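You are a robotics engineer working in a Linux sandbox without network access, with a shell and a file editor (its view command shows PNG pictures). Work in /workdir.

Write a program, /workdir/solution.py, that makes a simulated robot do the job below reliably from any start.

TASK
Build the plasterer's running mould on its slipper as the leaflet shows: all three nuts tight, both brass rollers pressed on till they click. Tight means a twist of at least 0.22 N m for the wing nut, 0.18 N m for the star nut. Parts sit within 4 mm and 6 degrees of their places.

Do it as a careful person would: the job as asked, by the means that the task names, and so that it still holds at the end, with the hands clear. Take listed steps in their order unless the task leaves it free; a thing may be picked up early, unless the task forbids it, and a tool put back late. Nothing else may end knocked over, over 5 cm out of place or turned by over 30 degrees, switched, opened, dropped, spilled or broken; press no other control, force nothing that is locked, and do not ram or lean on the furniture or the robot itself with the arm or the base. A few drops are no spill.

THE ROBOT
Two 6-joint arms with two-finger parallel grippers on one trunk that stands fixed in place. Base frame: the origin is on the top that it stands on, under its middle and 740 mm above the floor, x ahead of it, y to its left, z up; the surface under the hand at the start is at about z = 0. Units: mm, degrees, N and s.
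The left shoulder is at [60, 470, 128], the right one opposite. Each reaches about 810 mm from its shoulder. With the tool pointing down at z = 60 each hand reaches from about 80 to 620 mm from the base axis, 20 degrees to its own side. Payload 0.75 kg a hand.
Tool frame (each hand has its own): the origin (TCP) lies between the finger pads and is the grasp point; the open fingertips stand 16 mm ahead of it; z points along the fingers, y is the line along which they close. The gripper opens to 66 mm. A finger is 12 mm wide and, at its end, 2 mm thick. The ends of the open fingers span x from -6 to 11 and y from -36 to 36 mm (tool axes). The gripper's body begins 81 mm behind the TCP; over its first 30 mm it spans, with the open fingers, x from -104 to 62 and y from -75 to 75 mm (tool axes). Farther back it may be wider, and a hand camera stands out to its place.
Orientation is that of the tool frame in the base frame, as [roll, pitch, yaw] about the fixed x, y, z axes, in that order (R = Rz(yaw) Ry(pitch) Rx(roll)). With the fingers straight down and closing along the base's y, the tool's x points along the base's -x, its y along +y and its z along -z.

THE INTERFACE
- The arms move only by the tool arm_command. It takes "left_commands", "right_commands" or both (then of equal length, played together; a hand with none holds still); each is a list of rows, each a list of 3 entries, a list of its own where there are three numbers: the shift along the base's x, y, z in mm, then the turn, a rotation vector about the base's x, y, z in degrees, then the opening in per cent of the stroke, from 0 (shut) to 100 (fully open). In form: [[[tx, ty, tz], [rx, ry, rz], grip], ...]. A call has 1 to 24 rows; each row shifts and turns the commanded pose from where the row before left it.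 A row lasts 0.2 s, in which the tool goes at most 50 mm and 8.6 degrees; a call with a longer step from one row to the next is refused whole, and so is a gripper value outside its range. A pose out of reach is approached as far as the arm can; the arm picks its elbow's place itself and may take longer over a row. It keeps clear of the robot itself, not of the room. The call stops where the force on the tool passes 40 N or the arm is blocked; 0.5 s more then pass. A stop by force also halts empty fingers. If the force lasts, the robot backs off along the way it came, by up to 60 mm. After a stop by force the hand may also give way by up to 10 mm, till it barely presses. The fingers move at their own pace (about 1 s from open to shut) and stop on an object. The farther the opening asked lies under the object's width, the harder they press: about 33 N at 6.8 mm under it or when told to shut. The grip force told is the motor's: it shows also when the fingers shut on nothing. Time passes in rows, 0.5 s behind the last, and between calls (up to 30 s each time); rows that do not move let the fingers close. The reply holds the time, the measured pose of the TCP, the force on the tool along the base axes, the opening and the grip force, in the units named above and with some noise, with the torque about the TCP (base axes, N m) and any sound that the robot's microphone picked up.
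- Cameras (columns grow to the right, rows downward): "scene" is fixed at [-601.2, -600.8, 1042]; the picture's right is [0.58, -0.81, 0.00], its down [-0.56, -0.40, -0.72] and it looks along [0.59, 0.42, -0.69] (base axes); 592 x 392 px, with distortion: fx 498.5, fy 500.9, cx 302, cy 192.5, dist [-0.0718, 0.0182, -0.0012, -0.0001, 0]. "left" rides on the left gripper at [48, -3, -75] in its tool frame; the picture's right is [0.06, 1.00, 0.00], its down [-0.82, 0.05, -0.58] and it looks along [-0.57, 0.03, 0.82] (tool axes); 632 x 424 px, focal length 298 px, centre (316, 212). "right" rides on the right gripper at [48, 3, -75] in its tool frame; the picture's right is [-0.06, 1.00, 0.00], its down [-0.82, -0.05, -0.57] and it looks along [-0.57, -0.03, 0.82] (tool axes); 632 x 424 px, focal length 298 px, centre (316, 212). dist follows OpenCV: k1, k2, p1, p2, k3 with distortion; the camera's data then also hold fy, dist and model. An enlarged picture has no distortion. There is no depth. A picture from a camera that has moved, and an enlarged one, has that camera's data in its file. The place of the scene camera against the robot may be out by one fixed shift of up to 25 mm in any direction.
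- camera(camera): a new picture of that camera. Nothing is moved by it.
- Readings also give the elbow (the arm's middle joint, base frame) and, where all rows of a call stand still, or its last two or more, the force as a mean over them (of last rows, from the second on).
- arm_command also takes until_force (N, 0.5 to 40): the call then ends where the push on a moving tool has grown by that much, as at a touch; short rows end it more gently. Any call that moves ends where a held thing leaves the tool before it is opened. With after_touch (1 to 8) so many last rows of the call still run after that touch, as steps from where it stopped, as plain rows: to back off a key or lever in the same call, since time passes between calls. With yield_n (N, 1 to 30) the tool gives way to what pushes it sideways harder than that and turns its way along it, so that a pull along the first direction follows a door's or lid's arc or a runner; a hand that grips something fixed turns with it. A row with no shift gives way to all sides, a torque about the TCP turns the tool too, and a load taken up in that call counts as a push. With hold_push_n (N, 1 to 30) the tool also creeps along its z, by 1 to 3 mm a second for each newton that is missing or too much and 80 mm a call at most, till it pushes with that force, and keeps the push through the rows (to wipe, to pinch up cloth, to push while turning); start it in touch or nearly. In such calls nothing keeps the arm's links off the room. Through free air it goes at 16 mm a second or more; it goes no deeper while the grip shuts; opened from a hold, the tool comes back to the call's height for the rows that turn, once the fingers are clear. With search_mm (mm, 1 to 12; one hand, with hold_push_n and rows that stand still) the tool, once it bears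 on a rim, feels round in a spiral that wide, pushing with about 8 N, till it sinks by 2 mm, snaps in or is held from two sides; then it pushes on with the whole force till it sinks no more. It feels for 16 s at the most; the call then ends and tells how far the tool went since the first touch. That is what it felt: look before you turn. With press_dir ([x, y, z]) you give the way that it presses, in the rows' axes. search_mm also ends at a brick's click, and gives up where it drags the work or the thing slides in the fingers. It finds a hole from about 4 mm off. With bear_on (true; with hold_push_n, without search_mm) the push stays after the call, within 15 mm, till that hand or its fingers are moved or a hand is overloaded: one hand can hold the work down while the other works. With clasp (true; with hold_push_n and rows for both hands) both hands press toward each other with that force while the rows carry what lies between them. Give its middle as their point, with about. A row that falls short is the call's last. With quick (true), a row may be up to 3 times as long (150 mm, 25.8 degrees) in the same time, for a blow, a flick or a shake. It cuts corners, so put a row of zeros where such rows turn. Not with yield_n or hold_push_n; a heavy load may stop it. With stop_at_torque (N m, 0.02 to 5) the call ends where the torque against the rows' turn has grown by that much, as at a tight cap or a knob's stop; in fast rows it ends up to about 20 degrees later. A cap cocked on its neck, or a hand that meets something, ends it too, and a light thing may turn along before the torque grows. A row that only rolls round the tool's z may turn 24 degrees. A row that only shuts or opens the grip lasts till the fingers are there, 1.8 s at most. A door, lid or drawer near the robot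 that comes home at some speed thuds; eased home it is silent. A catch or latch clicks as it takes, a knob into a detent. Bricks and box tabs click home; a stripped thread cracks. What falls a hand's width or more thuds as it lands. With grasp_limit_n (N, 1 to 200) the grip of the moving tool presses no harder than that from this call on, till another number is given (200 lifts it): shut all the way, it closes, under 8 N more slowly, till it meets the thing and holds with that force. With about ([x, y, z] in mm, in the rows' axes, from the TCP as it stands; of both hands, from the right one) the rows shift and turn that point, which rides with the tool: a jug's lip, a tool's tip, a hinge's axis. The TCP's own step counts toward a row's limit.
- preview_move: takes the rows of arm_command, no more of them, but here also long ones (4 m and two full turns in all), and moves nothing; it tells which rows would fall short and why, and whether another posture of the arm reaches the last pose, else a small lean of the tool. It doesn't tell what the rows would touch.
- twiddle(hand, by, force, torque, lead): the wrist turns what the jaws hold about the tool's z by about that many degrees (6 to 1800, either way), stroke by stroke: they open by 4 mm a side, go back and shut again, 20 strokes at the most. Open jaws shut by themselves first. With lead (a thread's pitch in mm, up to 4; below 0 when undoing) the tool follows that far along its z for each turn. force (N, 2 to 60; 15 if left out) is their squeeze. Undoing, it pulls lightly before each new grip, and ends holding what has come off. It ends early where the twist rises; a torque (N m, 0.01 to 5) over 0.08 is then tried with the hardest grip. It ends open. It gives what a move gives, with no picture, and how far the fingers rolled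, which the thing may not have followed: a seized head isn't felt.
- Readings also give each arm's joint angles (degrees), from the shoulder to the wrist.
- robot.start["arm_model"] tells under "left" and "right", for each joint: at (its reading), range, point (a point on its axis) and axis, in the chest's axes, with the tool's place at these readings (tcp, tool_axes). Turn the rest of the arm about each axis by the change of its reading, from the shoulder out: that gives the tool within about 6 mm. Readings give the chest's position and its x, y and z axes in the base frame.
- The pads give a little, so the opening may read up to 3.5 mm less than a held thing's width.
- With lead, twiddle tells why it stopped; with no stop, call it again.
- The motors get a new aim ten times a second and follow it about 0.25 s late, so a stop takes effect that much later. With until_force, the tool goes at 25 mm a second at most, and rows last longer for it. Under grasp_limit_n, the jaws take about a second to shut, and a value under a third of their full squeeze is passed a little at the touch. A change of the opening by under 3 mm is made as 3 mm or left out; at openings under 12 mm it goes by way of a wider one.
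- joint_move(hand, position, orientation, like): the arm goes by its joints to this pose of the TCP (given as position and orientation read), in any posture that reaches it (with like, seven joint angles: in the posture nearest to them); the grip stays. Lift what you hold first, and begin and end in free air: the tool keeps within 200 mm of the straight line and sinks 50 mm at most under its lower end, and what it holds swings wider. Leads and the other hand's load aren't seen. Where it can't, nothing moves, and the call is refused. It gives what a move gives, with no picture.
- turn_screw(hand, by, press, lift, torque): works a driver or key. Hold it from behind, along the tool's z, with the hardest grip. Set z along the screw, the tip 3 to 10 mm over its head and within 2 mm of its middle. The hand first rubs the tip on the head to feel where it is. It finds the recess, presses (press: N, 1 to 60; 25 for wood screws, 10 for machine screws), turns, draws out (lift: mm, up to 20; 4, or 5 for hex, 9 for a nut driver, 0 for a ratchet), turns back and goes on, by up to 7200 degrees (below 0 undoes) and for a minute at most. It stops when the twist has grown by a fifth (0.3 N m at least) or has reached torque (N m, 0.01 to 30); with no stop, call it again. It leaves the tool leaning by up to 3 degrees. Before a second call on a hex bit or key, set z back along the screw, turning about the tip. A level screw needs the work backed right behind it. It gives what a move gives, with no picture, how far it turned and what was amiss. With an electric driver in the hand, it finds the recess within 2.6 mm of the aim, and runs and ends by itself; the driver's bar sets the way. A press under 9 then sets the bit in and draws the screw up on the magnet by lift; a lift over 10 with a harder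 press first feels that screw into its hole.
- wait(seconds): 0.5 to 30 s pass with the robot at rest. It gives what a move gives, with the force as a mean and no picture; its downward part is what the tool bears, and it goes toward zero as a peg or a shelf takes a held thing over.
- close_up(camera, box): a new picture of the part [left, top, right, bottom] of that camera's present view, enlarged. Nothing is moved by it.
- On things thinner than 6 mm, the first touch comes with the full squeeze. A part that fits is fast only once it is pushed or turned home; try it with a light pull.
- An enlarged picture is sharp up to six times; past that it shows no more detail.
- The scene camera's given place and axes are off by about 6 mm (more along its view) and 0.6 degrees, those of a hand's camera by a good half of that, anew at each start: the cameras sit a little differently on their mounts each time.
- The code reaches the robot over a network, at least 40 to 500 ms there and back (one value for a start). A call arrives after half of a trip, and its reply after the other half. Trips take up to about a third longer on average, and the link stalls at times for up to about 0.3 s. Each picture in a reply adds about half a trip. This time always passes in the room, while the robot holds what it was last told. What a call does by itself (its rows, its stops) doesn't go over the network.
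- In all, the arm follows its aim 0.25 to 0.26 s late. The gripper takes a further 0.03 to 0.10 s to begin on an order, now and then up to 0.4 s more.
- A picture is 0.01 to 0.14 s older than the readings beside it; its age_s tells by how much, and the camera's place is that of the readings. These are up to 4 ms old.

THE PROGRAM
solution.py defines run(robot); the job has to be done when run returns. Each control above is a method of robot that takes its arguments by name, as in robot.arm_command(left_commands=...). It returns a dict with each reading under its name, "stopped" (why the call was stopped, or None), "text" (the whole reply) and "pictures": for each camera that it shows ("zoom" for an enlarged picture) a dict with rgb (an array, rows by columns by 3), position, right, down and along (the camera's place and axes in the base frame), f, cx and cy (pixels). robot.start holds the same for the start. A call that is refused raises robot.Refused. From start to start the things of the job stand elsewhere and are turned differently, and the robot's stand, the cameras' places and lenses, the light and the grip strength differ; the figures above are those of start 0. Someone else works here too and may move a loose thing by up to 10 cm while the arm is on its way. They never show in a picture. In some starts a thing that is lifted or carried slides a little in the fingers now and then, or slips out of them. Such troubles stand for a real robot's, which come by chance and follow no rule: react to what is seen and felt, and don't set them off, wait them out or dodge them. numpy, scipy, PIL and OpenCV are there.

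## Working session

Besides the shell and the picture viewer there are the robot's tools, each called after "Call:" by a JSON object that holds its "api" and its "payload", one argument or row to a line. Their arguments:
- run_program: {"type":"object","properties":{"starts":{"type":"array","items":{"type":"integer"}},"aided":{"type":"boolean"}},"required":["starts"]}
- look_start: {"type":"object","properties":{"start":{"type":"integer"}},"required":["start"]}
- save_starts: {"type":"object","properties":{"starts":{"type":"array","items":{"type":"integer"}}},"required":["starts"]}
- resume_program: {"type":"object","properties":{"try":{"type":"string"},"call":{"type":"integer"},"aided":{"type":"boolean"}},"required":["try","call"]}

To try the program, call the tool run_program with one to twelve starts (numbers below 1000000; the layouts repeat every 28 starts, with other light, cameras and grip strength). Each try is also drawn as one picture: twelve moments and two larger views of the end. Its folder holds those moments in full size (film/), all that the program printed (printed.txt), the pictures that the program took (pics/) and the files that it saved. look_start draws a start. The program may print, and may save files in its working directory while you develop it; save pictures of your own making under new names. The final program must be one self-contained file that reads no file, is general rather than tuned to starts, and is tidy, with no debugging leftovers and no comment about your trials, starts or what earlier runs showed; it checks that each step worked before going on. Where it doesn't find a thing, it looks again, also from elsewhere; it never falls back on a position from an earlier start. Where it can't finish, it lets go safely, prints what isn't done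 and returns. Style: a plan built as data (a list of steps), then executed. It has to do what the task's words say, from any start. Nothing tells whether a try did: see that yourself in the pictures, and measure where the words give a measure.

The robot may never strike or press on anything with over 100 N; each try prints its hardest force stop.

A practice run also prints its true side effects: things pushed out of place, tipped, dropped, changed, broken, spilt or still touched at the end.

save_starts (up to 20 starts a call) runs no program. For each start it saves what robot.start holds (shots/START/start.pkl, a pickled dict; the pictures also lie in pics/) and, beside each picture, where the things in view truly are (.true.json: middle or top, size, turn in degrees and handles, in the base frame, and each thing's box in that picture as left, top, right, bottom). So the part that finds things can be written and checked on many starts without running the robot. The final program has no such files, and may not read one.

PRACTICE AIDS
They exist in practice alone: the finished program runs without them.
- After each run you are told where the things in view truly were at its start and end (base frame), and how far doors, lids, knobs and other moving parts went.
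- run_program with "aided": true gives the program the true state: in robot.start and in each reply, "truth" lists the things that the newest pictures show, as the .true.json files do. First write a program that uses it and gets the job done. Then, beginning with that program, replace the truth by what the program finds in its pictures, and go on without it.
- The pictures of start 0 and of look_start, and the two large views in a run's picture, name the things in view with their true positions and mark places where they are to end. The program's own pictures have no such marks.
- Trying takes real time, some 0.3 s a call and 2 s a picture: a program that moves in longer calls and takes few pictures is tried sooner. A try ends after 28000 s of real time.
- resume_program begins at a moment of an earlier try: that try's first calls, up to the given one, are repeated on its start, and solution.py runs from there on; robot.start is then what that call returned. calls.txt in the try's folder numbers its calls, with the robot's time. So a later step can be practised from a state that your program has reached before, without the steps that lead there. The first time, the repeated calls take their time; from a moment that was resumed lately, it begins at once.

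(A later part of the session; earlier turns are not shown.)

```bash
cd /workdir && cat src/j_job.py && cat ed24.py
```

```text
# ---------------------------------------------------------------- the job

Thread = namedtuple("Thread", "bottom pitch height ahead opening width torque")
STOCK_TOP, ROLLER_HOME, HOLD = 146.5, 24.3, 12.0
THREADS = {"wing nut": Thread(bottom=39.0, pitch=1.25, height=20.5, ahead=66, opening=52, width=15, torque=0.5),
           "star nut": Thread(bottom=148.0, pitch=1.25, height=33.0, ahead=90, opening=46, width=28, torque=0.4)}
WAYS_ON = {"stock": WayOn(18.0, (0, 0, -18), 4.0), "brace": WayOn(31.0, (0, -41, 0), 4.0),
           "washer": WayOn(19.0, (0, 0, 0), 10.0), "wing nut": WayOn(6.5, (0, 0, 0), 3.5),
           "template": WayOn(16.5, (12, 0, FLANGE), 5.0), "star nut": WayOn(7.0, (0, 0, 0), 4.0),
           "roller": WayOn(8.5, (0, 0, 0), 5.0)}


def seat_of(kind, sign):
    """Where a part goes on the slipper, on its left (+1) or right (-1); for a nut, where its thread takes."""
    return flat(*{"stock": (0, 0, 22), "brace": (42, 65.8 * sign, 22, 90 + 90 * sign), "washer": (42, 107 * sign, 34),
                  "wing nut": (42, 107 * sign, 46.5), "template": (0, 0, 22), "star nut": (12, 0, 155),
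                  "roller": (-50, 115 * sign, 26)}[kind])


class Job(Hands):
    """The steps that the plan is made of."""

    def __init__(self, cell):
        super().__init__(cell)
        self.slipper, self.fitted = cell.one("slipper"), {}

    def loose(self, kind):
        """The parts of a kind that aren't fitted yet."""
        self.scout.find([kind])
        things = [thing for thing in self.cell.all(kind) if thing.known and thing not in self.fitted.values()]
        if not things:
            raise Trouble("the %s can't be found" % kind)
        return things

    def goals(self, kind, arm):
        seat = self.slipper.pose @ seat_of(kind, arm.sign)
        return [seat @ flat(0, 0, 0, a) for a in ALL_ROUND] if kind in SYMMETRY else [seat]

    def free_spots(self, thing, arm):
        """Spots of the bench in this arm's reach with room for a thing, the handiest first."""
        others = [body.shape for body in self.cell.things if body.known and body is not thing]
        bench = np.array([(x, y * arm.sign, 0.0) for x in range(200, 381, 30) for y in range(200, 381, 30)])
        bench = bench[gaps(bench, others, 100) > min(40 + np.ptp(SKINS[thing.name], axis=0).max() / 2, 95)]
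        return [pose(spot) for spot in sorted(bench, key=lambda spot: np.hypot(spot[0] - 280, abs(spot[1]) - 260))]

    def rests(self, thing, arm):
        """Where to put a thing down for this arm, as (parent, pose):
        in its holder, on the work, which both arms reach, or on the bench."""
        if thing.name in HOLDERS:
            holder = self.cell.one(HOLDERS[thing.name][0])
            return [(holder, holder.pose)]
        spots = [(self.slipper, self.slipper.pose @ flat(-10, 76 * arm.sign, 22))]
        if thing.name in SYMMETRY and ("stock", 1) in self.fitted:
            spots = [(self.slipper, self.slipper.pose @ flat(42, 0, STOCK_TOP))]
        spots = [(on, T) for on, T in spots if not any(norm((body.pose - T)[:3, 3]) < 20 for body in self.cell.things)]
        return spots + [(None, spot) for spot in self.free_spots(thing, arm)[:2]]

    def store(self, arm, parent, poses):
        """Put the load down in one of some poses where it can wait."""
        kind = arm.load.name
        self.put(arm, parent, poses, *[WAYS_ON[kind]] * (kind in HOLDERS and parent is not None))

    def move_to(self, porters, things, parent, poses, limit):
        """Have one of some arms put one of the things down in one of the poses; gives that thing."""
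        for porter in porters:
            chosen = self.choose(porter, things, poses, limit)
            if chosen:
                log('shift', porter.side, chosen[0].name, poses[0][:3, 3], 'cost', chosen[1].cost, step_of(chosen[1].grip.pose), chosen[1].opening)
                self.grab(porter, *chosen)
                self.store(porter, parent, poses)
                self.confirm(porter, chosen[0], *self.cell.landmarks(chosen[0]))
                return chosen[0]
        return None

    def pass_on(self, arm, things, goals, limit):
        """Have either arm put one of the things where this arm can bring it to one of the goals from."""
        period = SYMMETRY.get(things[0].name, 360)
        headings = range(0, period, {"brace": 180, "stock": 360, "template": 360}.get(things[0].name, 30))
        for parent, spot in self.rests(things[0], arm):
            rated = {heading: self.best_move(arm, things[0], spot @ flat(0, 0, 0, heading), goals, FAIR)
                     for heading in headings}
            rated = {heading: move.cost for heading, move in rated.items() if move}
            poses = [spot @ flat(0, 0, 0, a) for heading, cost in rated.items() if cost < min(rated.values()) + 0.6
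                     for a in range(heading, 360, period)]
            if poses and self.move_to((arm, self.cell.other(arm)), things, parent, poses, limit):
                return True
        return False

    def open_up(self, things, limit):
        """Bring one of some things that are hard to get at into the open: upright, or so that it can be stood up."""
        for thing, arm in product(things, self.cell.arms):
            for spot in self.free_spots(thing, arm)[:2] if thing.pose[1, 3] * arm.sign > -150 else ():
                poses = [laid(thing.name, spot, turn(Z * a)) for a in ALL_ROUND]
                if thing.name in HOLDERS:
                    poses = [T for _, T in self.rests(thing, arm)]
                elif self.move_to([arm], [thing], None, poses, limit):
                    return True
                elif thing.name == "washer" and self.work_free(arm, thing, poses, limit):
                    return True
                lying = self.lying(arm, thing, spot, poses) if fallen(thing.name, thing.pose) else None
                if lying and self.move_to([arm], [thing], None, lying, limit):
                    return True
        return False

    def work_free(self, arm, washer, goals, limit):
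        """Move a washer without pinching it. Off a peg, or out of a steep lean, only as a last resort."""
        tilt, height = tilt_of(washer.pose), washer.pose[2, 3] - self.footing(washer, washer.pose)
        on_peg = tilt < 15 and height > 5
        if (on_peg or tilt > 43) and limit < np.inf:
            return False
        return self.unseat(arm, washer) if on_peg else self.drag(arm, washer, goals)

    def lying(self, arm, thing, spot, goals):
        """Poses for a fallen thing to lie in on a spot, from which an arm can bring it to one of some goals."""
        kind = thing.name
        lie = max((lie for lie in LIES[kind] if abs(lie[2, 2]) < 0.2), key=lambda lie: lie[2] @ thing.pose[2, :3])
        moves = {a: self.best_move(arm, thing, laid(kind, spot, turn(Z * a) @ lie), goals, 1.5 * FAIR)
                 for a in range(0, 360, 30)}
        least = min((move.cost for move in moves.values() if move), default=0)
        return [laid(kind, spot, turn(Z * a) @ lie @ turn(Z * spin))
                for a, move in moves.items() if move and move.cost < least + 2
                for spin in range(0, 360, 30 if kind in ("roller", "star nut") else 360)]

    def neighbours(self, things, within):
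        """The other loose parts that lie close to some things, the closest first."""
        middles = np.array([at(thing.pose, SKINS[thing.name].mean(0)) for thing in things])
        away = {body: gaps(middles, [body.shape], within).min() for body in self.cell.things
                if body.name in LOOSE and body.known and body.parent is None and body not in things}
        return sorted((body for body in away if away[body] < within), key=away.get)

    def within_reach(self, kind, arm):
        """Shift parts of a kind about till this arm can bring one to its place; gives it and the move."""
        for _ in range(7):
            things, goals, self.memo = self.loose(kind), self.goals(kind, arm), {}
            for limit, within in ((FAIR, 70), (np.inf, 140)):
                chosen = self.choose(arm, things, goals, limit)
                if chosen:
                    return chosen
                if (self.pass_on(arm, things, goals, limit)
                        or self.open_up(things + self.neighbours(things, within), limit)):
                    break
            else:
                break
        raise Trouble("the %s hand can't get at the %s" % (arm.side, kind))

    def part_on(self, kind, arm):
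        """The part fitted on this arm's side. One that was lost is taken as it is found there, or fitted anew."""
        key, slipper = (kind, arm.sign), self.slipper
        if key not in self.fitted or self.fitted[key].parent is not slipper:
            self.fitted.pop(key, None)
            for thing in self.loose(kind):
                off = inv(slipper.pose @ seat_of(kind, arm.sign)) @ thing.pose
                if norm(off[:2, 3]) < 4 and -10 < off[2, 3] < 2 and tilt_of(off) < 10:
                    there = slipper.pose @ seat_of(kind, arm.sign) @ flat(0, 0, off[2, 3], heading_of(off))
                    thing.put(slipper, there, (0.3, 0.3, 2, 0.2, 0.2, 3))
                    self.fitted[key] = thing
            if key not in self.fitted:
                self.fit(kind, arm)
        return self.fitted[key]

    def touch(self, arm, spot, force):
        """Bear down with the shut fingertips at a tool pose in the slipper's frame."""
        cell, slipper = self.cell, self.slipper
        arm.set_grip(0)
        cell.travel(arm, moved(slipper.pose @ spot, Z * 22))
        arm.pause()
        if self.watch(arm, slipper) is False:
            raise Trouble("the slipper isn't where it was", slipper)
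        arm.settle(moved(slipper.pose @ spot, Z * 4), 1.0, FINGERTIPS)
        arm.line(moved(slipper.pose @ spot, -Z * 1.5), free=False)
        return arm.bear(-Z * force)

    def window(self, arm, nut, T, opening):
        """The longest run of readings through which the last joint turns the open hand clear of everything."""
        q, obstacles = arm.joints(T), self.cell.around(arm, nut)
        rooms = {roll: self.cell.room(arm, [np.r_[q[:5], roll]], obstacles, opening, within=10)
                 for roll in range(-168, 169, 3)}
        for margin in (6, 5, 4, 3):
            runs = groupby(rooms, key=lambda roll: (rooms[roll][:2] > (1, margin)).all())
            run = max((list(rolls) for clear, rolls in runs if clear), key=len, default=[0])
            if run[-1] - run[0] > SYMMETRY[nut.name] + 4:
                return run[0], run[-1]
        raise Trouble("there is no room to turn the %s" % nut.name)

    # ---- the steps

    def survey(self, kind, arm):
        self.scout.survey()

    def centre(self, kind, arm):
        """Draw the slipper to where each arm reaches its own half and both reach the middle."""
        cell, slipper = self.cell, self.slipper
        others = [body.shape for body in cell.things if body.known and body is not slipper] + [TRUNK]
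        rated = []
        for x in range(196, 217, 4):
            for y in range(-20, 17, 4):
                for heading in (-6, -3, 0, 3, 6):
                    goal = flat(x, y, 0, heading)
                    points = np.vstack([at(blend(slipper.pose, goal, share), SKINS[kind][::3]) for share in (0.5, 1)])
                    cost = ((x - 208) / 8) ** 2 + ((y + 3) / 10) ** 2 + (heading / 4) ** 2
                    rated.append((cost + (16 - gaps(points, others, 16).min()) ** 2 / 12, len(rated), goal))
        goal = min(rated)[2]
        log('centre', step_of(goal), min(rated)[0])
        off = step_of(inv(goal) @ slipper.pose)
        if norm(off[:2]) < 6 and abs(off[5]) < 3:
            return
        for hand in (arm, cell.other(arm)):
            chosen = self.choose(hand, [slipper], [goal])
            if chosen:
                break
        else:
            raise Trouble("neither hand can get at the slipper")
        self.take(hand, *chosen)
        for lead in (0, 0.7):
            short = (goal - slipper.pose)[:3, 3].clip(-12, 12) * (1, 1, 0)
            hand.line(self.tool_for(hand, moved(goal, lead * short)), pace=8, free=False)
            hand.pause()
            slipper.loosen((1, 1, 0.3, 0.3, 0.3, 4))
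            cell.look(hand, [slipper])
        self.let_go(hand, None, flat(*slipper.pose[:2, 3], 0, heading_of(slipper.pose)), (2, 2, 0.1, 0.05, 0.05, 2))
        self.lift(hand, 40)
        self.confirm(hand, slipper)
        log('slipper', step_of(slipper.pose))
        if norm(step_of(inv(goal) @ slipper.pose)[[0, 1, 5]] / (8, 10, 5)) > 1:
            raise Trouble("the slipper isn't in the middle")

    def hand_over(self, kind, arm):
        """Put a part where this arm can take it, unless one is there already."""
        self.within_reach(kind, arm)

    def fit(self, kind, arm):
        """Put a part in its place on this arm's side."""
        slipper = self.slipper
        if arm.load is None:
            thing, move = self.within_reach(kind, arm)
            log('move', kind, 'cost', move.cost, step_of(move.grip.pose), move.opening)
            self.grab(arm, thing, move)
        thing = arm.load
        local = self.put(arm, slipper, self.goals(kind, arm), WAYS_ON[kind])
        slipper.loosen((0.5, 0.5, 0, 0, 0, 0.3))
        self.confirm(arm, thing, slipper)
        off = step_of(inv(local) @ thing.local)
        log('seated', kind, off)
        if norm(off[:2]) > 3.2 or abs(off[2]) > (4.5 if kind in SYMMETRY else 3) or norm(off[3:5]) > 5:
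            raise Trouble("the %s doesn't sit right" % kind)
        play = flat(*off[:2] * (kind == "washer"), 0, off[5] * (kind in THREADS))
        thing.put(slipper, slipper.pose @ local @ play, (0.3, 0.3, 0.3, 0.2, 0.2, 0.5))
        self.fitted[kind, arm.sign] = thing

    def tighten(self, kind, arm):
        """Screw a nut down stroke by stroke and draw it tight, while the other hand holds the slipper."""
        cell, slipper, helper = self.cell, self.slipper, self.cell.other(arm)
        nut, thread = self.part_on(kind, arm), THREADS[kind]
        self.touch(helper, flat(-12, 105 * helper.sign, 22) @ pinch(cornered(0, 25), 90 * helper.sign, 25), HOLD)

        def grip(height):
            place = np.r_[nut.local[:2, 3], height + thread.height]
            return slipper.pose @ pose(place, downward(heading_of(nut.local) + thread.ahead))

        def start():
            T = grip(nut.local[2, 3])
            roll = arm.joints(T)[5]
            return T @ flat(0, 0, 0, least + (roll - least) % SYMMETRY[kind] - roll)

        least, most = self.window(arm, nut, grip(thread.bottom), thread.opening)
        log('window', least, most)
        arm.set_grip(thread.opening)
        cell.travel(arm, moved(start(), Z * 25))
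        arm.pause()
        self.watch(arm, nut, slipper)
        arm.settle(moved(start(), Z * 15), 1.0)
        snug, twist = False, 0.0
        for _ in range(30):
            arm.settle(start(), 1.2, tries=3)
            arm.bear(0 * Z)
            arm.set_grip(0)
            if arm.opening < thread.width - 4:
                raise Trouble("the %s isn't on its stud" % kind, nut)
            before = arm.q[5]
            log('stroke', _, 'grip', arm.opening, 'q6 %.0f' % before, 'nut', nut.local[:3, 3], 'S', step_of(slipper.pose)[[0, 1, 5]])
            if not snug and arm.roll(most - arm.q[5], 12, stop_at_torque=0.12)["stopped"]:
                snug = True
                helper.bear(-Z * HOLD)
            if snug:
                arm.bear(-4 * Z)
            while snug and twist < thread.torque and arm.q[5] < most:
                arm.roll(4)
                twist = arm.pause(2)[arm.side + "_torque"][2]
                log('   q6 %.0f twist %.2f' % (arm.q[5], twist), arm.opening)
            turned = arm.q[5] - before
            nut.local = moved(nut.local @ flat(0, 0, 0, -turned), -Z * thread.pitch * turned / 360)
            nut.loosen((0, 0, 0.2, 0, 0, 5 + 10 * snug))
            slipper.loosen((0.7, 0.7, 0, 0, 0, 0.3))
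            arm.bear(0 * Z)
            arm.set_grip(thread.opening)
            if twist >= thread.torque:
                break
            arm.roll(arm.joints(start())[5] - arm.q[5])
            cell.look(arm, [slipper, nut], at(nut.pose, SKINS[kind]), {slipper: NUDGED, nut: (0, 0, 1, 0, 0, 25)})
            snug = snug and twist > 0.1
            if abs(arm.joints(start())[5] - arm.q[5]) > 20:
                arm.roll(arm.joints(start())[5] - arm.q[5])
        self.lift(arm, 35)
        self.lift(helper, 35)
        nut.loosen((0, 0, 1, 0, 0, 0))
        self.watch(arm, nut, slipper)
        log('tight', kind, twist, nut.local[:3, 3])
        if twist < thread.torque or nut.local[2, 3] > thread.bottom + 2.5:
            raise Trouble("the %s isn't tight" % kind)

    def press(self, kind, arm):
        """Press a roller home on its pin with the fingertips."""
        roller, slipper = self.part_on(kind, arm), self.slipper
        top = flat(*roller.local[:2, 3], roller.local[2, 3] + 18)
        rated = [(grip.cost + self.strain(arm, T) + self.crowding(arm, T, 0, roller, 22), k, top @ grip.pose)
                 for k, grip in enumerate(grips(0, 0, range(0, 360, 30), (-10, -5, 0, 5, 10)))
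                 for T in [slipper.pose @ top @ grip.pose]]
        log('press', min(rated)[:2])
        heard = self.touch(arm, min(rated)[2], 4)["text"]
        for force in (8, 12, 16, 20, 25, 30):
            if "snap" not in heard and "click" not in heard:
                heard = arm.bear(-Z * force)["text"] + arm.pause(2)["text"]
                log('  force', force, at(inv(slipper.pose) @ arm.pose, FINGERTIPS), "snap" in heard)
        self.lift(arm, 30)
        roller.loosen((0, 0, 3, 0, 0, 0))
        self.confirm(arm, roller, slipper)
        log('pressed', step_of(roller.local))
        if "snap" not in heard and "click" not in heard and roller.local[2, 3] > ROLLER_HOME:
            raise Trouble("the roller doesn't click home")

    def clear(self, kind, arm):
        """Take both hands away from the work."""
        for hand in (arm, self.cell.other(arm)):
            self.cell.park(hand)

    # ---- when a step fails

    def recover(self, lost, keep):
        """Ease off, rise clear and look for what was lost. A load is put down unless it is to be kept."""
        for thing in lost:
            self.scout.lose(thing)
        for arm in self.cell.arms:
            if arm.pose[2, 3] < 230:
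                arm.bear(0 * Z)
                if arm.load is self.slipper:
                    self.let_go(arm, None, self.slipper.pose, NUDGED)
                if arm.load is None and arm.grip == 0 and arm.opening > 1:
                    arm.set_grip(min(arm.opening + 9, OPEN))
                self.lift(arm, max(110 - arm.pose[2, 3], 35))
        self.scout.find({thing.name for thing in lost})
        for arm in self.cell.arms:
            if arm.load is not None and not keep(arm):
                self.set_down(arm)

    def set_down(self, arm):
        """Put the load back in its holder, or else on the bench, as upright as the hand can bring it."""
        thing, hanging = arm.load, downward(0) @ arm.load.local[:3, :3]
        righted = unit(np.cross(hanging[:, 2], Z)) * tilt_of(hanging)
        places = [(holder, [T]) for holder, T in self.rests(thing, arm) if thing.name in HOLDERS]
        places += [(None, [laid(thing.name, spot, turn(Z * a) @ turn(share * righted) @ hanging)
                           for spot in self.free_spots(thing, arm)[:4] for a in ALL_ROUND[::2]])
                   for share in (1, 0.7, 0.4, 0)]
        for place in places:
            try:
                self.store(arm, *place)
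                break
            except Trouble:
                if arm.load is None or place is places[-1]:
                    raise
        self.scout.lose(thing)

    def attempt(self, action, kind, side):
        """Do a step of the plan, trying again after a trouble; tells whether it got done."""
        arm, lost = getattr(self.cell, side), None
        mishaps = Trouble, self.cell.robot.Refused, np.linalg.LinAlgError
        for tries in range(10):
            self.memo = {}
            try:
                if lost is not None:
                    self.recover(lost, lambda hand: action == "fit" and hand is arm and tries % 2)
                if action != "survey":
                    self.loose("slipper")
                getattr(self, action)(kind, arm)
                return True
            except mishaps as trouble:
                print("%s %s (%s): %s" % (action, kind, side, trouble))
                log('TROUBLE', trouble)
                lost = getattr(trouble, "lost", ())
        for last in (lambda: self.recover(lost, lambda hand: False), lambda: self.clear(kind, arm)):
            try:
                last()
            except mishaps as trouble:
                print("while stopping:", trouble)
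        return False


PLAN = [
    ("survey", "things", "left"),
    ("centre", "slipper", "left"),
    ("hand_over", "brace", "left"),
    ("fit", "stock", "left"),
    ("fit", "brace", "right"),
    ("fit", "brace", "left"),
    ("fit", "washer", "right"),
    ("fit", "washer", "left"),
    ("fit", "wing nut", "right"),
    ("tighten", "wing nut", "right"),
    ("fit", "wing nut", "left"),
    ("tighten", "wing nut", "left"),
    ("fit", "template", "left"),
    ("fit", "star nut", "left"),
    ("tighten", "star nut", "left"),
    ("fit", "roller", "left"),
    ("press", "roller", "left"),
    ("fit", "roller", "right"),
    ("press", "roller", "right"),
    ("clear", "hands", "right"),
]


def run(robot):
    job = Job(Cell(robot))
    for done, step in enumerate(PLAN):
        if not job.attempt(*step):
            print("Not done:", "; ".join("%s %s (%s)" % left for left in PLAN[done:]))
            return
    print("The running mould is built.")
from ed1 import sub
f='j_job.py'
sub(f,'"bottom pitch height ahead opening torque")','"bottom pitch height ahead opening width torque")')
sub(f,'opening=52, torque','opening=52, width=15, torque')
sub(f,'opening=46, torque','opening=46, width=28, torque')
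sub(f,'''    def touch(self, arm, spot, force):''','''    def part_on(self, kind, arm):
        """The part that is fitted on this arm's side. One that was lost is taken as it is found there, or fitted anew."""
        key, slipper = (kind, arm.sign), self.slipper
        if key not in self.fitted or self.fitted[key].parent is not slipper:
            self.fitted.pop(key, None)
            for thing in self.loose(kind):
                off = inv(slipper.pose @ seat_of(kind, arm.sign)) @ thing.pose
                if norm(off[:2, 3]) < 4 and -10 < off[2, 3] < 2 and tilt_of(off) < 10:
                    there = slipper.pose @ seat_of(kind, arm.sign) @ flat(0, 0, off[2, 3], heading_of(off))
                    thing.put(slipper, there, (0.3, 0.3, 2, 0.2, 0.2, 3))
                    self.fitted[key] = thing
            if key not in self.fitted:
                self.fit(kind, arm)
        return self.fitted[key]

    def touch(self, arm, spot, force):'''.replace("The part that is fitted on this arm's side. One that was lost is taken as it is found there, or fitted anew.","The part fitted on this arm's side. One that was lost is taken as it is found there, or fitted anew."))
sub(f,'''        nut, thread = self.fitted[kind, arm.sign], THREADS[kind]''','''        nut, thread = self.part_on(kind, arm), THREADS[kind]''')
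sub(f,'''        roller, slipper = self.fitted[kind, arm.sign], self.slipper''','''        roller, slipper = self.part_on(kind, arm), self.slipper''')
sub(f,'''            before = arm.q[5]
''','''            if arm.opening < thread.width - 4:
                raise Trouble("the %s isn't on its stud" % kind, nut)
            before = arm.q[5]
''')
sub(f,'''                elif (self.move_to([arm], [thing], None, poses, limit)
                      or thing.name == "washer" and self.drag(arm, thing, poses)):
                    return True
''','''                elif self.move_to([arm], [thing], None, poses, limit):
                    return True
                elif thing.name == "washer" and self.work_free(arm, thing, poses, limit):
                    return True
''')
sub(f,'''    def lying(self, arm''','''    def work_free(self, arm, washer, goals, limit):
        """Move a washer without pinching it. It is tipped off a peg, or drawn from a steep lean, only as a last resort."""
        tilt, height = tilt_of(washer.pose), washer.pose[2, 3] - self.footing(washer, washer.pose)
        on_peg = tilt < 15 and height > 5
        if (on_peg or tilt > 43) and limit < np.inf:
            return False
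        return self.unseat(arm, washer) if on_peg else self.drag(arm, washer, goals)

    def lying(self, arm'''.replace("It is tipped off a peg, or drawn from a steep lean, only as a last resort.","Off a peg, or out of a steep lean, only as a last resort."))
sub('g_hands.py','''        if hole[2] > level + 10 and tilt_of(washer.pose) < 15:
            return self.unseat(arm, washer)
''','')
f='f_scout.py'
sub(f,'''            return all(norm((T - twin.pose)[:3, 3]) > 16 for twin in self.cell.all(thing.name) if twin.known)
''','''            return (all(norm((T - twin.pose)[:3, 3]) > 16 for twin in self.cell.all(kind) if twin.known)
                    and all(norm((T - other.pose)[:2, 3]) > 12 for other in small))
''')
sub(f,'''        kind, last, trials, tried = thing.name, thing.pose, [], []
''','''        kind, last, trials, tried = thing.name, thing.pose, [], []
        small = [other for other in self.cell.things
                 if kind in SYMMETRY and other.name in SYMMETRY and other.known and other.parent is None]
''')
sub(f,'''            trials = [(T, 0, 5) for T in [last] + [self.cell.one(holder).pose for holder in HOLDERS.get(kind, ())[:1]]]
''','''            trials = [(T, 0, 5) for T in [last] + [self.cell.one(holder).pose for holder in HOLDERS.get(kind, ())[:1]]]
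            if kind in SYMMETRY:
                trials.append((self.beneath(thing), 0, 5))
''')
sub(f,'''    def propose(self, picture''','''    def beneath(self, thing):
        """The pose in which a thing would rest if it had dropped straight down from where it was last."""
        self.map_relief()
        return self.stances(thing, np.array([[*thing.pose[:2, 3], heading_of(thing.pose), 0]]))[0]

    def propose(self, picture''')
sub(f,'''        if tray.known and self.missing(MIRRORING):
            hints.insert(0, tray.pose[:3, 3])
''','''        if tray.known and self.missing(MIRRORING):
            hints.insert(0, tray.pose[:3, 3])
        hints = [self.beneath(thing)[:3, 3] for thing in self.missing(SYMMETRY) if thing.upset] + hints
''')
```

```bash
cd /workdir && cat src/f_scout.py
```

```text
# ---------------------------------------------------------------- finding things

# Mean and scatter of the tints by which stuffs are told apart at first sight, and the stuffs that look alike.
HUES = {BENCH: ((0.16, -0.28, 5.1), (0.05, 0.08, 0.3)), WOOD: ((0.42, -0.36, 4.6), (0.09, 0.1, 0.45)),
        STEEL: ((0.04, -0.07, 5.0), (0.08, 0.09, 0.45)), GREEN: ((-0.14, -0.18, 4.6), (0.06, 0.07, 0.6)),
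        BRASS: ((0.27, -0.85, 4.8), (0.2, 0.3, 0.6)), BLACK: ((0.06, -0.05, 3.7), (0.07, 0.08, 0.6))}
ALIKE = np.array([BENCH, WOOD, WOOD, STEEL, STEEL, GREEN, BRASS, BLACK, BLACK, BLACK, STEEL, STEEL])
LOOKS = {"slipper": (WOOD,), "tray": (GREEN,), "leaflet": (STEEL,), "stock": (WOOD, GREEN), "template": (STEEL, GREEN),
         "brace": (WOOD,), "star nut": (BLACK, STEEL), "roller": (BRASS,), "washer": (STEEL,), "wing nut": (STEEL,)}
HOLDERS = {"stock": ("socket", 22.0), "template": ("hanger", 14.0)}
SYMMETRY = {"washer": 10, "roller": 10, "wing nut": 180, "star nut": 60}
PEGS = np.array([(-28.0, 40.0, 18.0), (-28.0, -40.0, 18.0)])
WORKSPACE = np.array([(-70.0, -520.0), (550.0, 520.0)])
MIRRORING, ROUND = ("washer", "wing nut"), ("washer", "roller")
GLOSS = {"washer": 1.0, "wing nut": 1.0, "roller": 0.55}
# The turns from upright with which things come to rest after a fall.
LIES = {kind: np.array([turn(spin) for spin in [0 * Z] + {
    "stock": [90 * X, -90 * X], "template": [90 * X, -81 * X], "brace": [94 * Y, -94 * Y, -90 * X],
    "wing nut": [90 * Y, 114 * Y, 42 * X], "star nut": [90 * X, 67 * X, 180 * X], "roller": [90 * X, 180 * X],
}.get(kind, [])]) for kind in LOOKS}
FACING = ("slipper", "tray", "leaflet")
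# Poses of the left hand, above all things, to look round from: x, y, z, heading and lean. The right one's mirror them.
FIRST_VIEWS = [(260, 280, 310, 180, -5), (270, 200, 310, -110, 0), (250, 300, 310, -35, -10)]
VIEW_RANGE = (160, 90, 310, -180, -30), (380, 340, 330, 180, 10)
SPOTS = np.array([(x, y, 10.0) for x in range(-50, 441, 20) for y in range(-420, 421, 20)])
ANYWHERE, PROPPED = (150, 150, 0.1, 0.05, 0.05, 40), (4, 4, 4, 5, 5, 5)


def in_workspace(points):
    return ((points[..., :2] > WORKSPACE[0]) & (points[..., :2] < WORKSPACE[1])).all(-1)


def allowed(kind, places, headings):
    """Whether a thing may stand so: within the robot's workspace, and the large ones facing it."""
    return in_workspace(places) & (np.abs(wrap(headings)) < (60 if kind in FACING else 181))


def over(body, points):
    """Whether points are over the board that a tray or slipper is."""
    return (np.abs(at(inv(body.pose), points))[..., :2] < body.solids[0].high[:2]).all(-1)


def likeness(tint, stuffs):
    """For each pixel, the chance that it shows one of these stuffs."""
    odds = {stuff: (1 + (((tint - mean) / scatter) ** 2).sum(-1) / 8) ** -5.5 / np.prod(scatter)
            for stuff, (mean, scatter) in HUES.items()}
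    return sum(odds[stuff] for stuff in stuffs) / sum(odds.values())


def strangeness(tint, expected):
    """For each pixel, how unlike it is to the others that should show the same stuff; 0 to 1."""
    usual = np.zeros_like(tint)
    for stuff in np.unique(expected):
        usual[expected == stuff] = np.median(tint[expected == stuff], 0)
    return 1 - np.exp(-(((tint - usual) / (0.12, 0.12, 0.55)) ** 2).sum(-1))


def spread_out(points, count):
    """So many of some points, each as far as can be from those before."""
    chosen, far = [], np.linalg.norm(points - points.mean(0), axis=1)
    for _ in range(count):
        chosen.append(points[far.argmax()])
        far = np.minimum(far if len(chosen) > 1 else np.inf, np.linalg.norm(points - chosen[-1], axis=1))
    return np.array(chosen)


CELL = 3.0
CORNERS = {kind: spread_out(np.vstack([SKINS[kind]] + [solid.corners for solid in SHAPES[kind]]), 80) for kind in LOOKS}


def pins_down(T, found):
    """Whether a match leaves a thing in a pose no way to slide on its support."""
    ways = block_diag(T[:2, :3], T[2, :3])
    planar = ways @ found.weight @ ways.T + np.diag((1e-4, 1e-4, 1e-2))
    return np.linalg.eigvalsh(np.linalg.inv(planar)[:2, :2]).max() < 0.7 ** 2


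def gape(picture, camera, body):
    """From -1 to 1: how much darker than its rim the hole looks that a small thing turns to a camera; 0 for none."""
    (solids, T), eye = body, camera[:3, 3]
    for hole in [solid for solid in solids if solid.stuff == HOLE]:
        rings = at(T, hole.middle + np.multiply.outer((0.5, 1.6), hole.corners - hole.middle))
        if (cast([body], eye, unit(rings[0] - eye))[2] == HOLE).all():
            inner, outer = np.median(tints(sample(picture.smooth, picture.project(camera, rings)[0]))[..., 2], 1)
            return float(np.clip((outer - inner - 0.1) / 0.3, -1, 1))
    return 0.0


def borrowed(picture, camera, body, others):
    """The share of a body's edges that lie where the others would show an edge anyway."""
    edges = Outline(picture, camera, body, others, 6.0)
    sides = [cast(others, camera[:3, 3], picture.rays(camera, edges.pixels + step * edges.across)) for step in (-4, 4)]
    (_, _, near, near_normal), (_, _, far, far_normal) = sides
    return ((near != far) | ((near_normal * far_normal).sum(1) < 0.6)).sum() / max(len(near), 1)


class Scout:
    """Finding the things whose places aren't known."""

    def __init__(self, cell):
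        self.cell, self.credit = cell, dict.fromkeys(cell.things, 0)
        self.chances = {thing: np.ones(len(SPOTS)) for thing in cell.things}
        self.relief = None

    def missing(self, kinds=LOOKS):
        return [thing for kind in kinds for thing in self.cell.all(kind) if not thing.placed]

    def sought(self):
        """The missing things that can be looked for: small ones only once all that they may lie on is known."""
        return [thing for thing in self.missing() if thing.name not in SYMMETRY or len(self.supports(thing.name)) == 2]

    def odds(self, thing):
        """How likely a missing thing is to be at each spot."""
        tray, odds = self.cell.one("tray"), self.chances[thing]
        if thing.name in MIRRORING and tray.known:
            odds = odds * (1 + 100 * over(tray, SPOTS))
        return odds / odds.sum()

    def supports(self, kind):
        return [body for body in map(self.cell.one, ("tray", "slipper")) if body.known and kind in SYMMETRY]

    def map_relief(self):
        """Note how high the known things stand over each cell of the workspace."""
        xs, ys = (np.arange(*ends, CELL) + CELL / 2 for ends in WORKSPACE.T)
        cells = np.stack(np.meshgrid(xs, ys, [0.0], indexing="ij"), -1)
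        eye = np.r_[WORKSPACE.mean(0), 1e5]
        bodies = [thing.shape for thing in self.cell.things if thing.known and not isinstance(thing.parent, Arm)]
        heights = (1 - cast(bodies, eye, cells.reshape(-1, 3) - eye)[0].clip(0, 1)) * eye[2]
        self.relief = cv2.erode(heights.reshape(cells.shape[:2]), np.ones((3, 3)))

    def stances(self, thing, places):
        """The poses in which a thing rests at some (x, y, heading, lie). A washer may sit on a peg or lean on it."""
        kind, T = thing.name, np.tile(np.eye(4), (len(places), 1, 1))
        T[:, :3, :3] = turns(places[:, 2:3] * Z).as_matrix() @ LIES[kind][places[:, 3].astype(int)]
        T[:, :2, 3], T[:, 2, 3] = places[:, :2], HOLDERS.get(kind, (None, 0.0))[1]
        if thing.upset:
            points = CORNERS[kind] @ T[:, :3, :3].transpose(0, 2, 1) + T[:, None, :3, 3]
            cells = ((points[..., :2] - WORKSPACE[0]) // CELL).astype(int).clip(0, np.subtract(self.relief.shape, 1))
            T[:, 2, 3] += (self.relief[cells[..., 0], cells[..., 1]] - points[..., 2]).max(1)
        for body in self.supports(kind):
            T[over(body, T[:, :3, 3]) & (not thing.upset or kind == "washer"), 2, 3] = body.solids[0].high[2]
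            for peg in at(body.pose, PEGS) if (kind, body.name) == ("washer", "tray") else ():
                away = (T[:, :3, 3] - peg) * (1, 1, 0)
                far = np.linalg.norm(away, axis=1)
                leans = far < 17.6
                nearest = 6.0 if thing.upset else 11.5
                tilt = np.interp(far[leans].clip(nearest), (6, 8.5, 11.5, 13.5, 15.1, 17.6), (59, 48, 38, 33, 30, 26.4))
                outwards, rise = unit(away[leans]), 11.25 * np.sin(np.radians(tilt))
                T[leans, :3, :3] = turns(np.cross(Z, outwards) * tilt[:, None]).as_matrix()
                T[leans, :3, 3] += outwards * (nearest - far[leans, None]).clip(0) + np.outer(rise, Z)
                T[far < nearest / 2 + 0.3] = pose(peg)
        return T

    def beneath(self, thing):
        """The pose in which a thing would rest if it had dropped straight down from where it was last."""
        self.map_relief()
        return self.stances(thing, np.array([[*thing.pose[:2, 3], heading_of(thing.pose), 0]]))[0]

    def propose(self, picture, arm, thing, stride=3):
        """Places where a thing would best account for colours that nothing known accounts for: (score, place, pose)."""
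        cell, camera, rng, kind = self.cell, arm.camera.pose, self.cell.rng, thing.name
        grid = np.stack(np.meshgrid(*(np.arange(1, n, stride) for n in picture.size)), -1)
        rays = picture.rays(camera, grid.reshape(-1, 2))
        depth, which, stuff, normal = cast(cell.around(arm) + [arm.fingers.shape], camera[:3, 3], rays)
        robot = cv2.dilate(np.uint8(stuff == ROBOT).reshape(grid.shape[:2]), np.ones((5, 5))).ravel() > 0
        looks = LOOKS[kind][:1] if thing.upset and kind in HOLDERS else LOOKS[kind]
        tint = tints(picture.smooth[1::stride, 1::stride]).reshape(-1, 3)
        explained = np.isin(ALIKE[stuff], looks) | robot
        if thing.upset and looks == (WOOD,):
            faces = np.unique(np.c_[which, np.round(normal)], axis=0, return_inverse=True)[1].ravel()
            explained &= robot | (strangeness(tint, faces) < 0.3)
        own = 0 if kind in MIRRORING else np.clip(1.6 * likeness(tint, looks) - 0.1, 0, 1)
        own = np.minimum(own + GLOSS.get(kind, 0) * strangeness(tint, stuff), 1)
        ground = picture.on_level(camera, grid.reshape(-1, 2), 0)
        explained |= (stuff == BENCH) & ~in_workspace(ground)
        value, own = (2 * own - 1) * ~explained, own * np.where(explained, 0.3, 1.0)
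        holder, foot = (None, 0.0) if thing.upset else HOLDERS.get(kind, (None, 0.0))
        points = SKINS[kind] if holder is None else np.vstack([SKINS[kind], SKINS[holder]])
        points, size = spread_out(points, 60), np.ptp(points, axis=0).max()
        points += unit(points.mean(0) - points) * min(size / 25, 5)
        circle = np.array([turn(Z * a)[:2, 0] for a in range(0, 360, 20)])

        def rate(places):
            T = self.stances(thing, places)
            pixels, far = picture.project(camera, points @ T[:, :3, :3].transpose(0, 2, 1) + T[:, None, :3, 3])
            middle = pixels.mean(1, keepdims=True)
            halo = middle + 1.3 * np.abs(pixels - middle).max((1, 2), keepdims=True) * circle
            within, round_it = ((p.clip(0, picture.size - 3) / stride).astype(int) @ (1, grid.shape[1])
                                for p in (pixels, halo))
            shown = picture.holds(pixels) * (far < depth[within] + 8) * (far > 20)
            score = (value[within] * shown).mean(1) - own[round_it].mean(1) * (1.0 if size < 60 else 0.3)
            return score * allowed(kind, places, places[:, 2]) * (shown.mean(1) > (0.25 if kind == "leaflet" else 0.4))

        seeds, best = np.flatnonzero((value > 0.3) & (rays[:, 2] < -0.15)), []
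        solid = [body.shape for body in cell.things if body.known] + [TRUNK]
        for lie, axes in enumerate(LIES[kind][:None if thing.upset else 1] if len(seeds) else ()):
            chosen, headings = rng.choice(seeds, 40000), rng.uniform(-180, 180, 40000)
            offsets = turns(np.outer(headings, Z)).apply(rng.choice(points @ axes.T, len(chosen)))
            heights = offsets[:, 2] + foot + (8 * (kind in SYMMETRY) + 30 * thing.upset) * rng.random(len(chosen))
            spots = camera[:3, 3] + rays[chosen] * ((heights - camera[2, 3]) / rays[chosen, 2])[:, None] - offsets
            places = np.c_[spots[:, :2], headings, 0 * headings + lie][allowed(kind, spots, headings)][:5000]
            if not len(places):
                continue
            period = SYMMETRY[kind] if kind in SYMMETRY and abs(axes[2, 2]) > 0.99 else 360
            places = places[np.argsort(-rate(places))]
            bins = np.floor(places / (size / 3, size / 3, 360 if period < 360 else 45, 1))
            places = places[np.sort(np.unique(bins, axis=0, return_index=True)[1])[:60]]
            for reach in (1.0, 0.7, 0.5, 0.3, 0.2, 0.1):
                trials = places[:, None] + rng.normal(size=(len(places), 16, 4)) * (size / 8, size / 8, 20, 0) * reach
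                trials[:, 0] = places
                scores = rate(trials.reshape(-1, 4)).reshape(-1, 16)
                places = trials[np.arange(len(places)), scores.argmax(1)]
            rated = zip(scores.max(1), places, self.stances(thing, places))
            for score, place, T in sorted(rated, key=first, reverse=True):
                like = any(other[3] == lie and norm(T[:3, 3] - U[:3, 3]) < size / 4
                           and abs(wrap(place[2] - other[2], period)) < 35 for _, other, U in best)
                if score > 0.05 and not like and (gaps(at(T, points), solid, 1) < -2).mean() < 0.15:
                    best.append((score, place, T))
        return sorted(best, key=first, reverse=True)

    def suppose(self, thing, T, play):
        """Note a thing as resting near this pose, in its holder if it has one; it may be propped up by some play."""
        if thing.name in HOLDERS and not thing.upset:
            holder = self.cell.one(HOLDERS[thing.name][0])
            holder.put(None, T, ANYWHERE)
            thing.put(holder, T, (0.7, 0.7, 0.5, 0.5, 0.5, 0.7))
            return
        spreads = np.array(ANYWHERE)
        if play or tilt_of(T) > 5:
            spreads[2:5] = max(play, 1), max(2 * play, 3), max(2 * play, 3)
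        if thing.name in ROUND and abs(T[2, 2]) > 0.7:
            spreads[5] = 0.5
        thing.put(None, T, spreads, pose(at(T, SKINS[thing.name].mean(0)) if play else T[:3, 3]))

    def try_at(self, picture, arm, thing, T, lie, play):
        """Match a thing near a pose without noting anything; gives the pose tried last, the match and its spread."""
        size = np.ptp(SKINS[thing.name], axis=0).max()
        for narrow in (1.0, 0.4):
            self.suppose(thing, T, play)
            ray, up = unit(at(inv(T), arm.camera.pose[:3, 3])), T[2, :3]
            hint = block_diag((np.eye(3) - np.outer(ray, ray)) / (2 + size / 25) ** 2,
                              np.outer(up, up) / (15 if size < 60 else 7) ** 2)
            holder = thing.parent.solids if thing.parent else ()
            found, spread = self.cell.measure(picture, arm, thing, hint=hint / narrow ** 2, more=holder)
            for body in [thing.parent, thing][thing.parent is None:]:
                body.lose()
            if narrow < 1 or found is None or found.quality < 0.4 or found.count < 30:
                return T, found, spread
            seen = picture.project(arm.camera.pose, at(T, found.step[:3]))[0]
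            heading = heading_of(T @ nudge(found.step) @ pose(axes=LIES[thing.name][lie].T))
            again = np.r_[picture.on_level(arm.camera.pose, seen, T[2, 3])[:2], heading, lie]
            T = T @ nudge(found.step) if play else self.stances(thing, again[None])[0]

    def spot(self, picture, arm, thing):
        """Look for a thing in a picture and note it if it is clearly there. Gives the likely (score, pose)."""
        def apart(T):
            return (all(norm((T - twin.pose)[:3, 3]) > 16 for twin in self.cell.all(kind) if twin.known)
                    and all(norm((T - other.pose)[:2, 3]) > 12 for other in small))

        kind, last, trials, tried = thing.name, thing.pose, [], []
        small = [other for other in self.cell.things
                 if kind in SYMMETRY and other.name in SYMMETRY and other.known and other.parent is None]
        if thing.upset:
            self.map_relief()
            trials = [(T, 0, 5) for T in [last] + [self.cell.one(holder).pose for holder in HOLDERS.get(kind, ())[:1]]]
            if kind in SYMMETRY:
                trials.append((self.beneath(thing), 0, 5))
        likely = [entry for entry in self.propose(picture, arm, thing) if apart(entry[2])]
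        likely = [entry for entry in likely[:20 if thing.upset else 6] if entry[0] > 0.5 * likely[0][0]]
        trials += [(T, int(place[3]), play) for _, place, T in likely for play in (0, 5)[:1 + thing.upset]]
        for T, lie, play in trials:
            T, found, spread = self.try_at(picture, arm, thing, T, lie, play)
            log('   spot', thing.name, 'lie', lie, play, step_of(T), found and 'q %.2f n %d' % (found.quality, found.count), found and found.step)
            if found is not None and found.count >= (35 if kind in SYMMETRY else 80) and pins_down(T, found):
                U, quality = T @ nudge(found.step), found.quality - 2 / found.count - play / 100
                if kind in SYMMETRY:
                    sunk = gaps(at(U, CORNERS[kind]), self.cell.around(arm), 1) < -6
                    quality += 0.25 * gape(picture, arm.camera.pose, (thing.solids, U)) - (sunk.mean() > 0.12)
                elif thing.upset:
                    share = borrowed(picture, arm.camera.pose, (thing.solids, U), self.cell.backdrop(arm, thing))
                    quality -= max(share - 0.15, 0)
                if apart(U) and allowed(kind, T[:2, 3], heading_of(T)):
                    tried.append((quality, len(tried), U, T, play, found, spread))
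        thing.local = last
        if tried:
            quality, _, U, T, play, found, spread = max(tried)
            turned = [np.degrees(norm((V - U)[:3, 2])) if kind in SYMMETRY else norm(turn_of(V[:3, :3].T @ U[:3, :3]))
                      for _, _, V, *_ in tried]
            rivals = [other + (0.05 if kind in SYMMETRY else 0.12) for (other, _, V, *_), angle in zip(tried, turned)
                      if angle > 35 and (kind not in PAIRED or thing.upset and norm((V - U)[:3, 3]) < 40)]
            if quality > max([0.6 if kind == "tray" else 0.63 if thing.upset else 0.7] + rivals):
                self.suppose(thing, T, play)
                self.cell.belief.learn(thing, arm.camera, spread, found)
                self.credit[thing] = 0
                log('   FOUND', thing.name, step_of(thing.pose))
        return [(score, T) for score, _, T in likely]

    def shown(self, arm, T, picture):
        """For each spot, the chance that a thing there is made out in such a picture from this tool pose."""
        camera = T @ arm.camera.local
        pixels, depth = picture.project(camera, SPOTS)
        away = SPOTS - camera[:3, 3]
        far = np.linalg.norm(away, axis=1)
        bodies = [thing.shape for thing in self.cell.things if thing.known] + [TRUNK, (arm.fingers.solids, T)]
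        clear = cast(bodies, camera[:3, 3], unit(away))[0] > far - 30
        return picture.holds(pixels, 25) * (depth > 20) * clear * np.minimum(0.6 * picture.f / far, 0.8)

    def search(self, picture, arm):
        """Fit the known things in a picture, drop those that it belies, and look for the missing ones.
        Gives the places, the likeliest first, where a small one may be."""
        for thing in [thing for kind in LOOKS for thing in self.cell.all(kind) if thing.known]:
            self.credit[thing] += {True: 2, None: 0, False: -1}[self.cell.fit(picture, arm, thing)]
            if self.credit[thing] < -1 and thing.parent is not self.cell.one("slipper") and thing is not arm.load:
                self.lose(thing)
        hints, missed = [], set()
        for thing in self.missing():
            if thing.name not in missed and thing in self.sought():
                likely = self.spot(picture, arm, thing)
                if not thing.known:
                    missed.add(thing.name)
                    nearness = [np.linalg.norm(SPOTS - T[:3, 3], axis=1) < 30 for _, T in likely]
                    hints += [(score * self.odds(thing)[near].sum(), T[:3, 3])
                              for (score, T), near in zip(likely, nearness)
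                              if thing.name in SYMMETRY and score > (0.15 if thing.name == "roller" else 0.3)]
        shown = self.shown(arm, arm.pose, picture)
        for thing in self.missing(missed):
            self.chances[thing] *= 1 - shown
        return [place for _, place in sorted(hints, key=first, reverse=True)]

    def lose(self, thing):
        """Note that a thing isn't where it was, though likely not far off."""
        log('LOST', thing.name, step_of(thing.pose))
        self.chances[thing] = 1 + 200 * np.exp(-(np.linalg.norm((SPOTS - thing.pose[:3, 3])[:, :2], axis=1) / 90) ** 2)
        thing.lose()

    def scan(self, arm, T):
        """Search a hand's whole view from a pose, and enlarged parts of it where small things may be."""
        cell, tray, enlarged = self.cell, self.cell.one("tray"), []
        cell.park(cell.other(arm))
        if arm.load is None and arm.grip < OPEN:
            arm.set_grip(OPEN)
        cell.travel(arm, T)
        arm.pause(2)
        picture = arm.snap()
        hints = self.search(picture, arm)
        if tray.known and self.missing(MIRRORING):
            hints.insert(0, tray.pose[:3, 3])
        hints = [self.beneath(thing)[:3, 3] for thing in self.missing(SYMMETRY) if thing.upset] + hints
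        for place in hints:
            wanted = any(thing.name in SYMMETRY for thing in self.sought()) and len(enlarged) < 3
            shown = picture.holds(picture.project(arm.camera.pose, place)[0], 10)
            if wanted and shown and all(norm(place - other) > 55 for other in enlarged):
                enlarged.append(place)
                self.search(arm.snap(cell.frame(arm, place + np.vstack([np.eye(3), -np.eye(3)]) * (70, 70, 20))), arm)

    @staticmethod
    def view(arm, x, y, z, heading, lean):
        return pose((x, y * arm.sign, z), downward(heading * arm.sign, lean))

    def find(self, kinds=LOOKS, views=14):
        """Look round, each time from where the most is to be hoped for, till no thing of these kinds is missing."""
        cell = self.cell
        for count in range(views):
            if not self.missing(kinds):
                break
            for thing in self.missing(kinds):
                thing.upset |= count > 5 and thing.name in LOOSE
            odds = sum(self.odds(thing) for thing in self.sought())
            poses = [(arm, self.view(arm, *view))
                     for arm in cell.arms for view in cell.rng.uniform(*VIEW_RANGE, (30, 5))]
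            poses = [(arm, T) for arm, T in poses if joint_room(arm.joints(T)) > 3]
            hopes = [odds @ self.shown(arm, T, arm.view) * (0.8 if cell.parked(arm) else 1) for arm, T in poses]
            arm, T = poses[np.argmax(hopes)]
            doubtful = [thing for thing in self.missing() if thing.upset]
            self.scan(arm, T)
            for thing in doubtful:
                if thing.known:
                    self.check(arm, thing)

    def check(self, arm, thing):
        """Look at a thing that may have fallen from a second side, and drop it if it doesn't show there."""
        cell, points = self.cell, at(thing.pose, SKINS[thing.name])
        here, distance = unit(points.mean(0) - arm.camera.pose[:3, 3]), 170 if thing.name in SYMMETRY else 230
        for hand in sorted(cell.arms, key=lambda hand: norm(hand.shoulder - points.mean(0))):
            cell.park(cell.other(hand))
            if hand.load is None and cell.go_and_see(hand, spread_out(points, 12), distance,
                                                     liking=lambda ray: -abs(ray @ here - 0.6)):
                cell.look(hand, cell.landmarks(thing))
                if cell.look(hand, [thing], points, {thing: PROPPED})[thing] is False:
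                    self.lose(thing)
                return

    def survey(self):
        """Find all things, from several sides even if fewer would do, since that also shows the arms' errors."""
        cell = self.cell
        for arm in cell.arms:
            arm.line(moved(arm.pose, Z * max(310 - arm.pose[2, 3], 0)), 25)
        for arm in (cell.right, cell.left):
            for view in FIRST_VIEWS:
                self.scan(arm, self.view(arm, *view))
        self.find()
```

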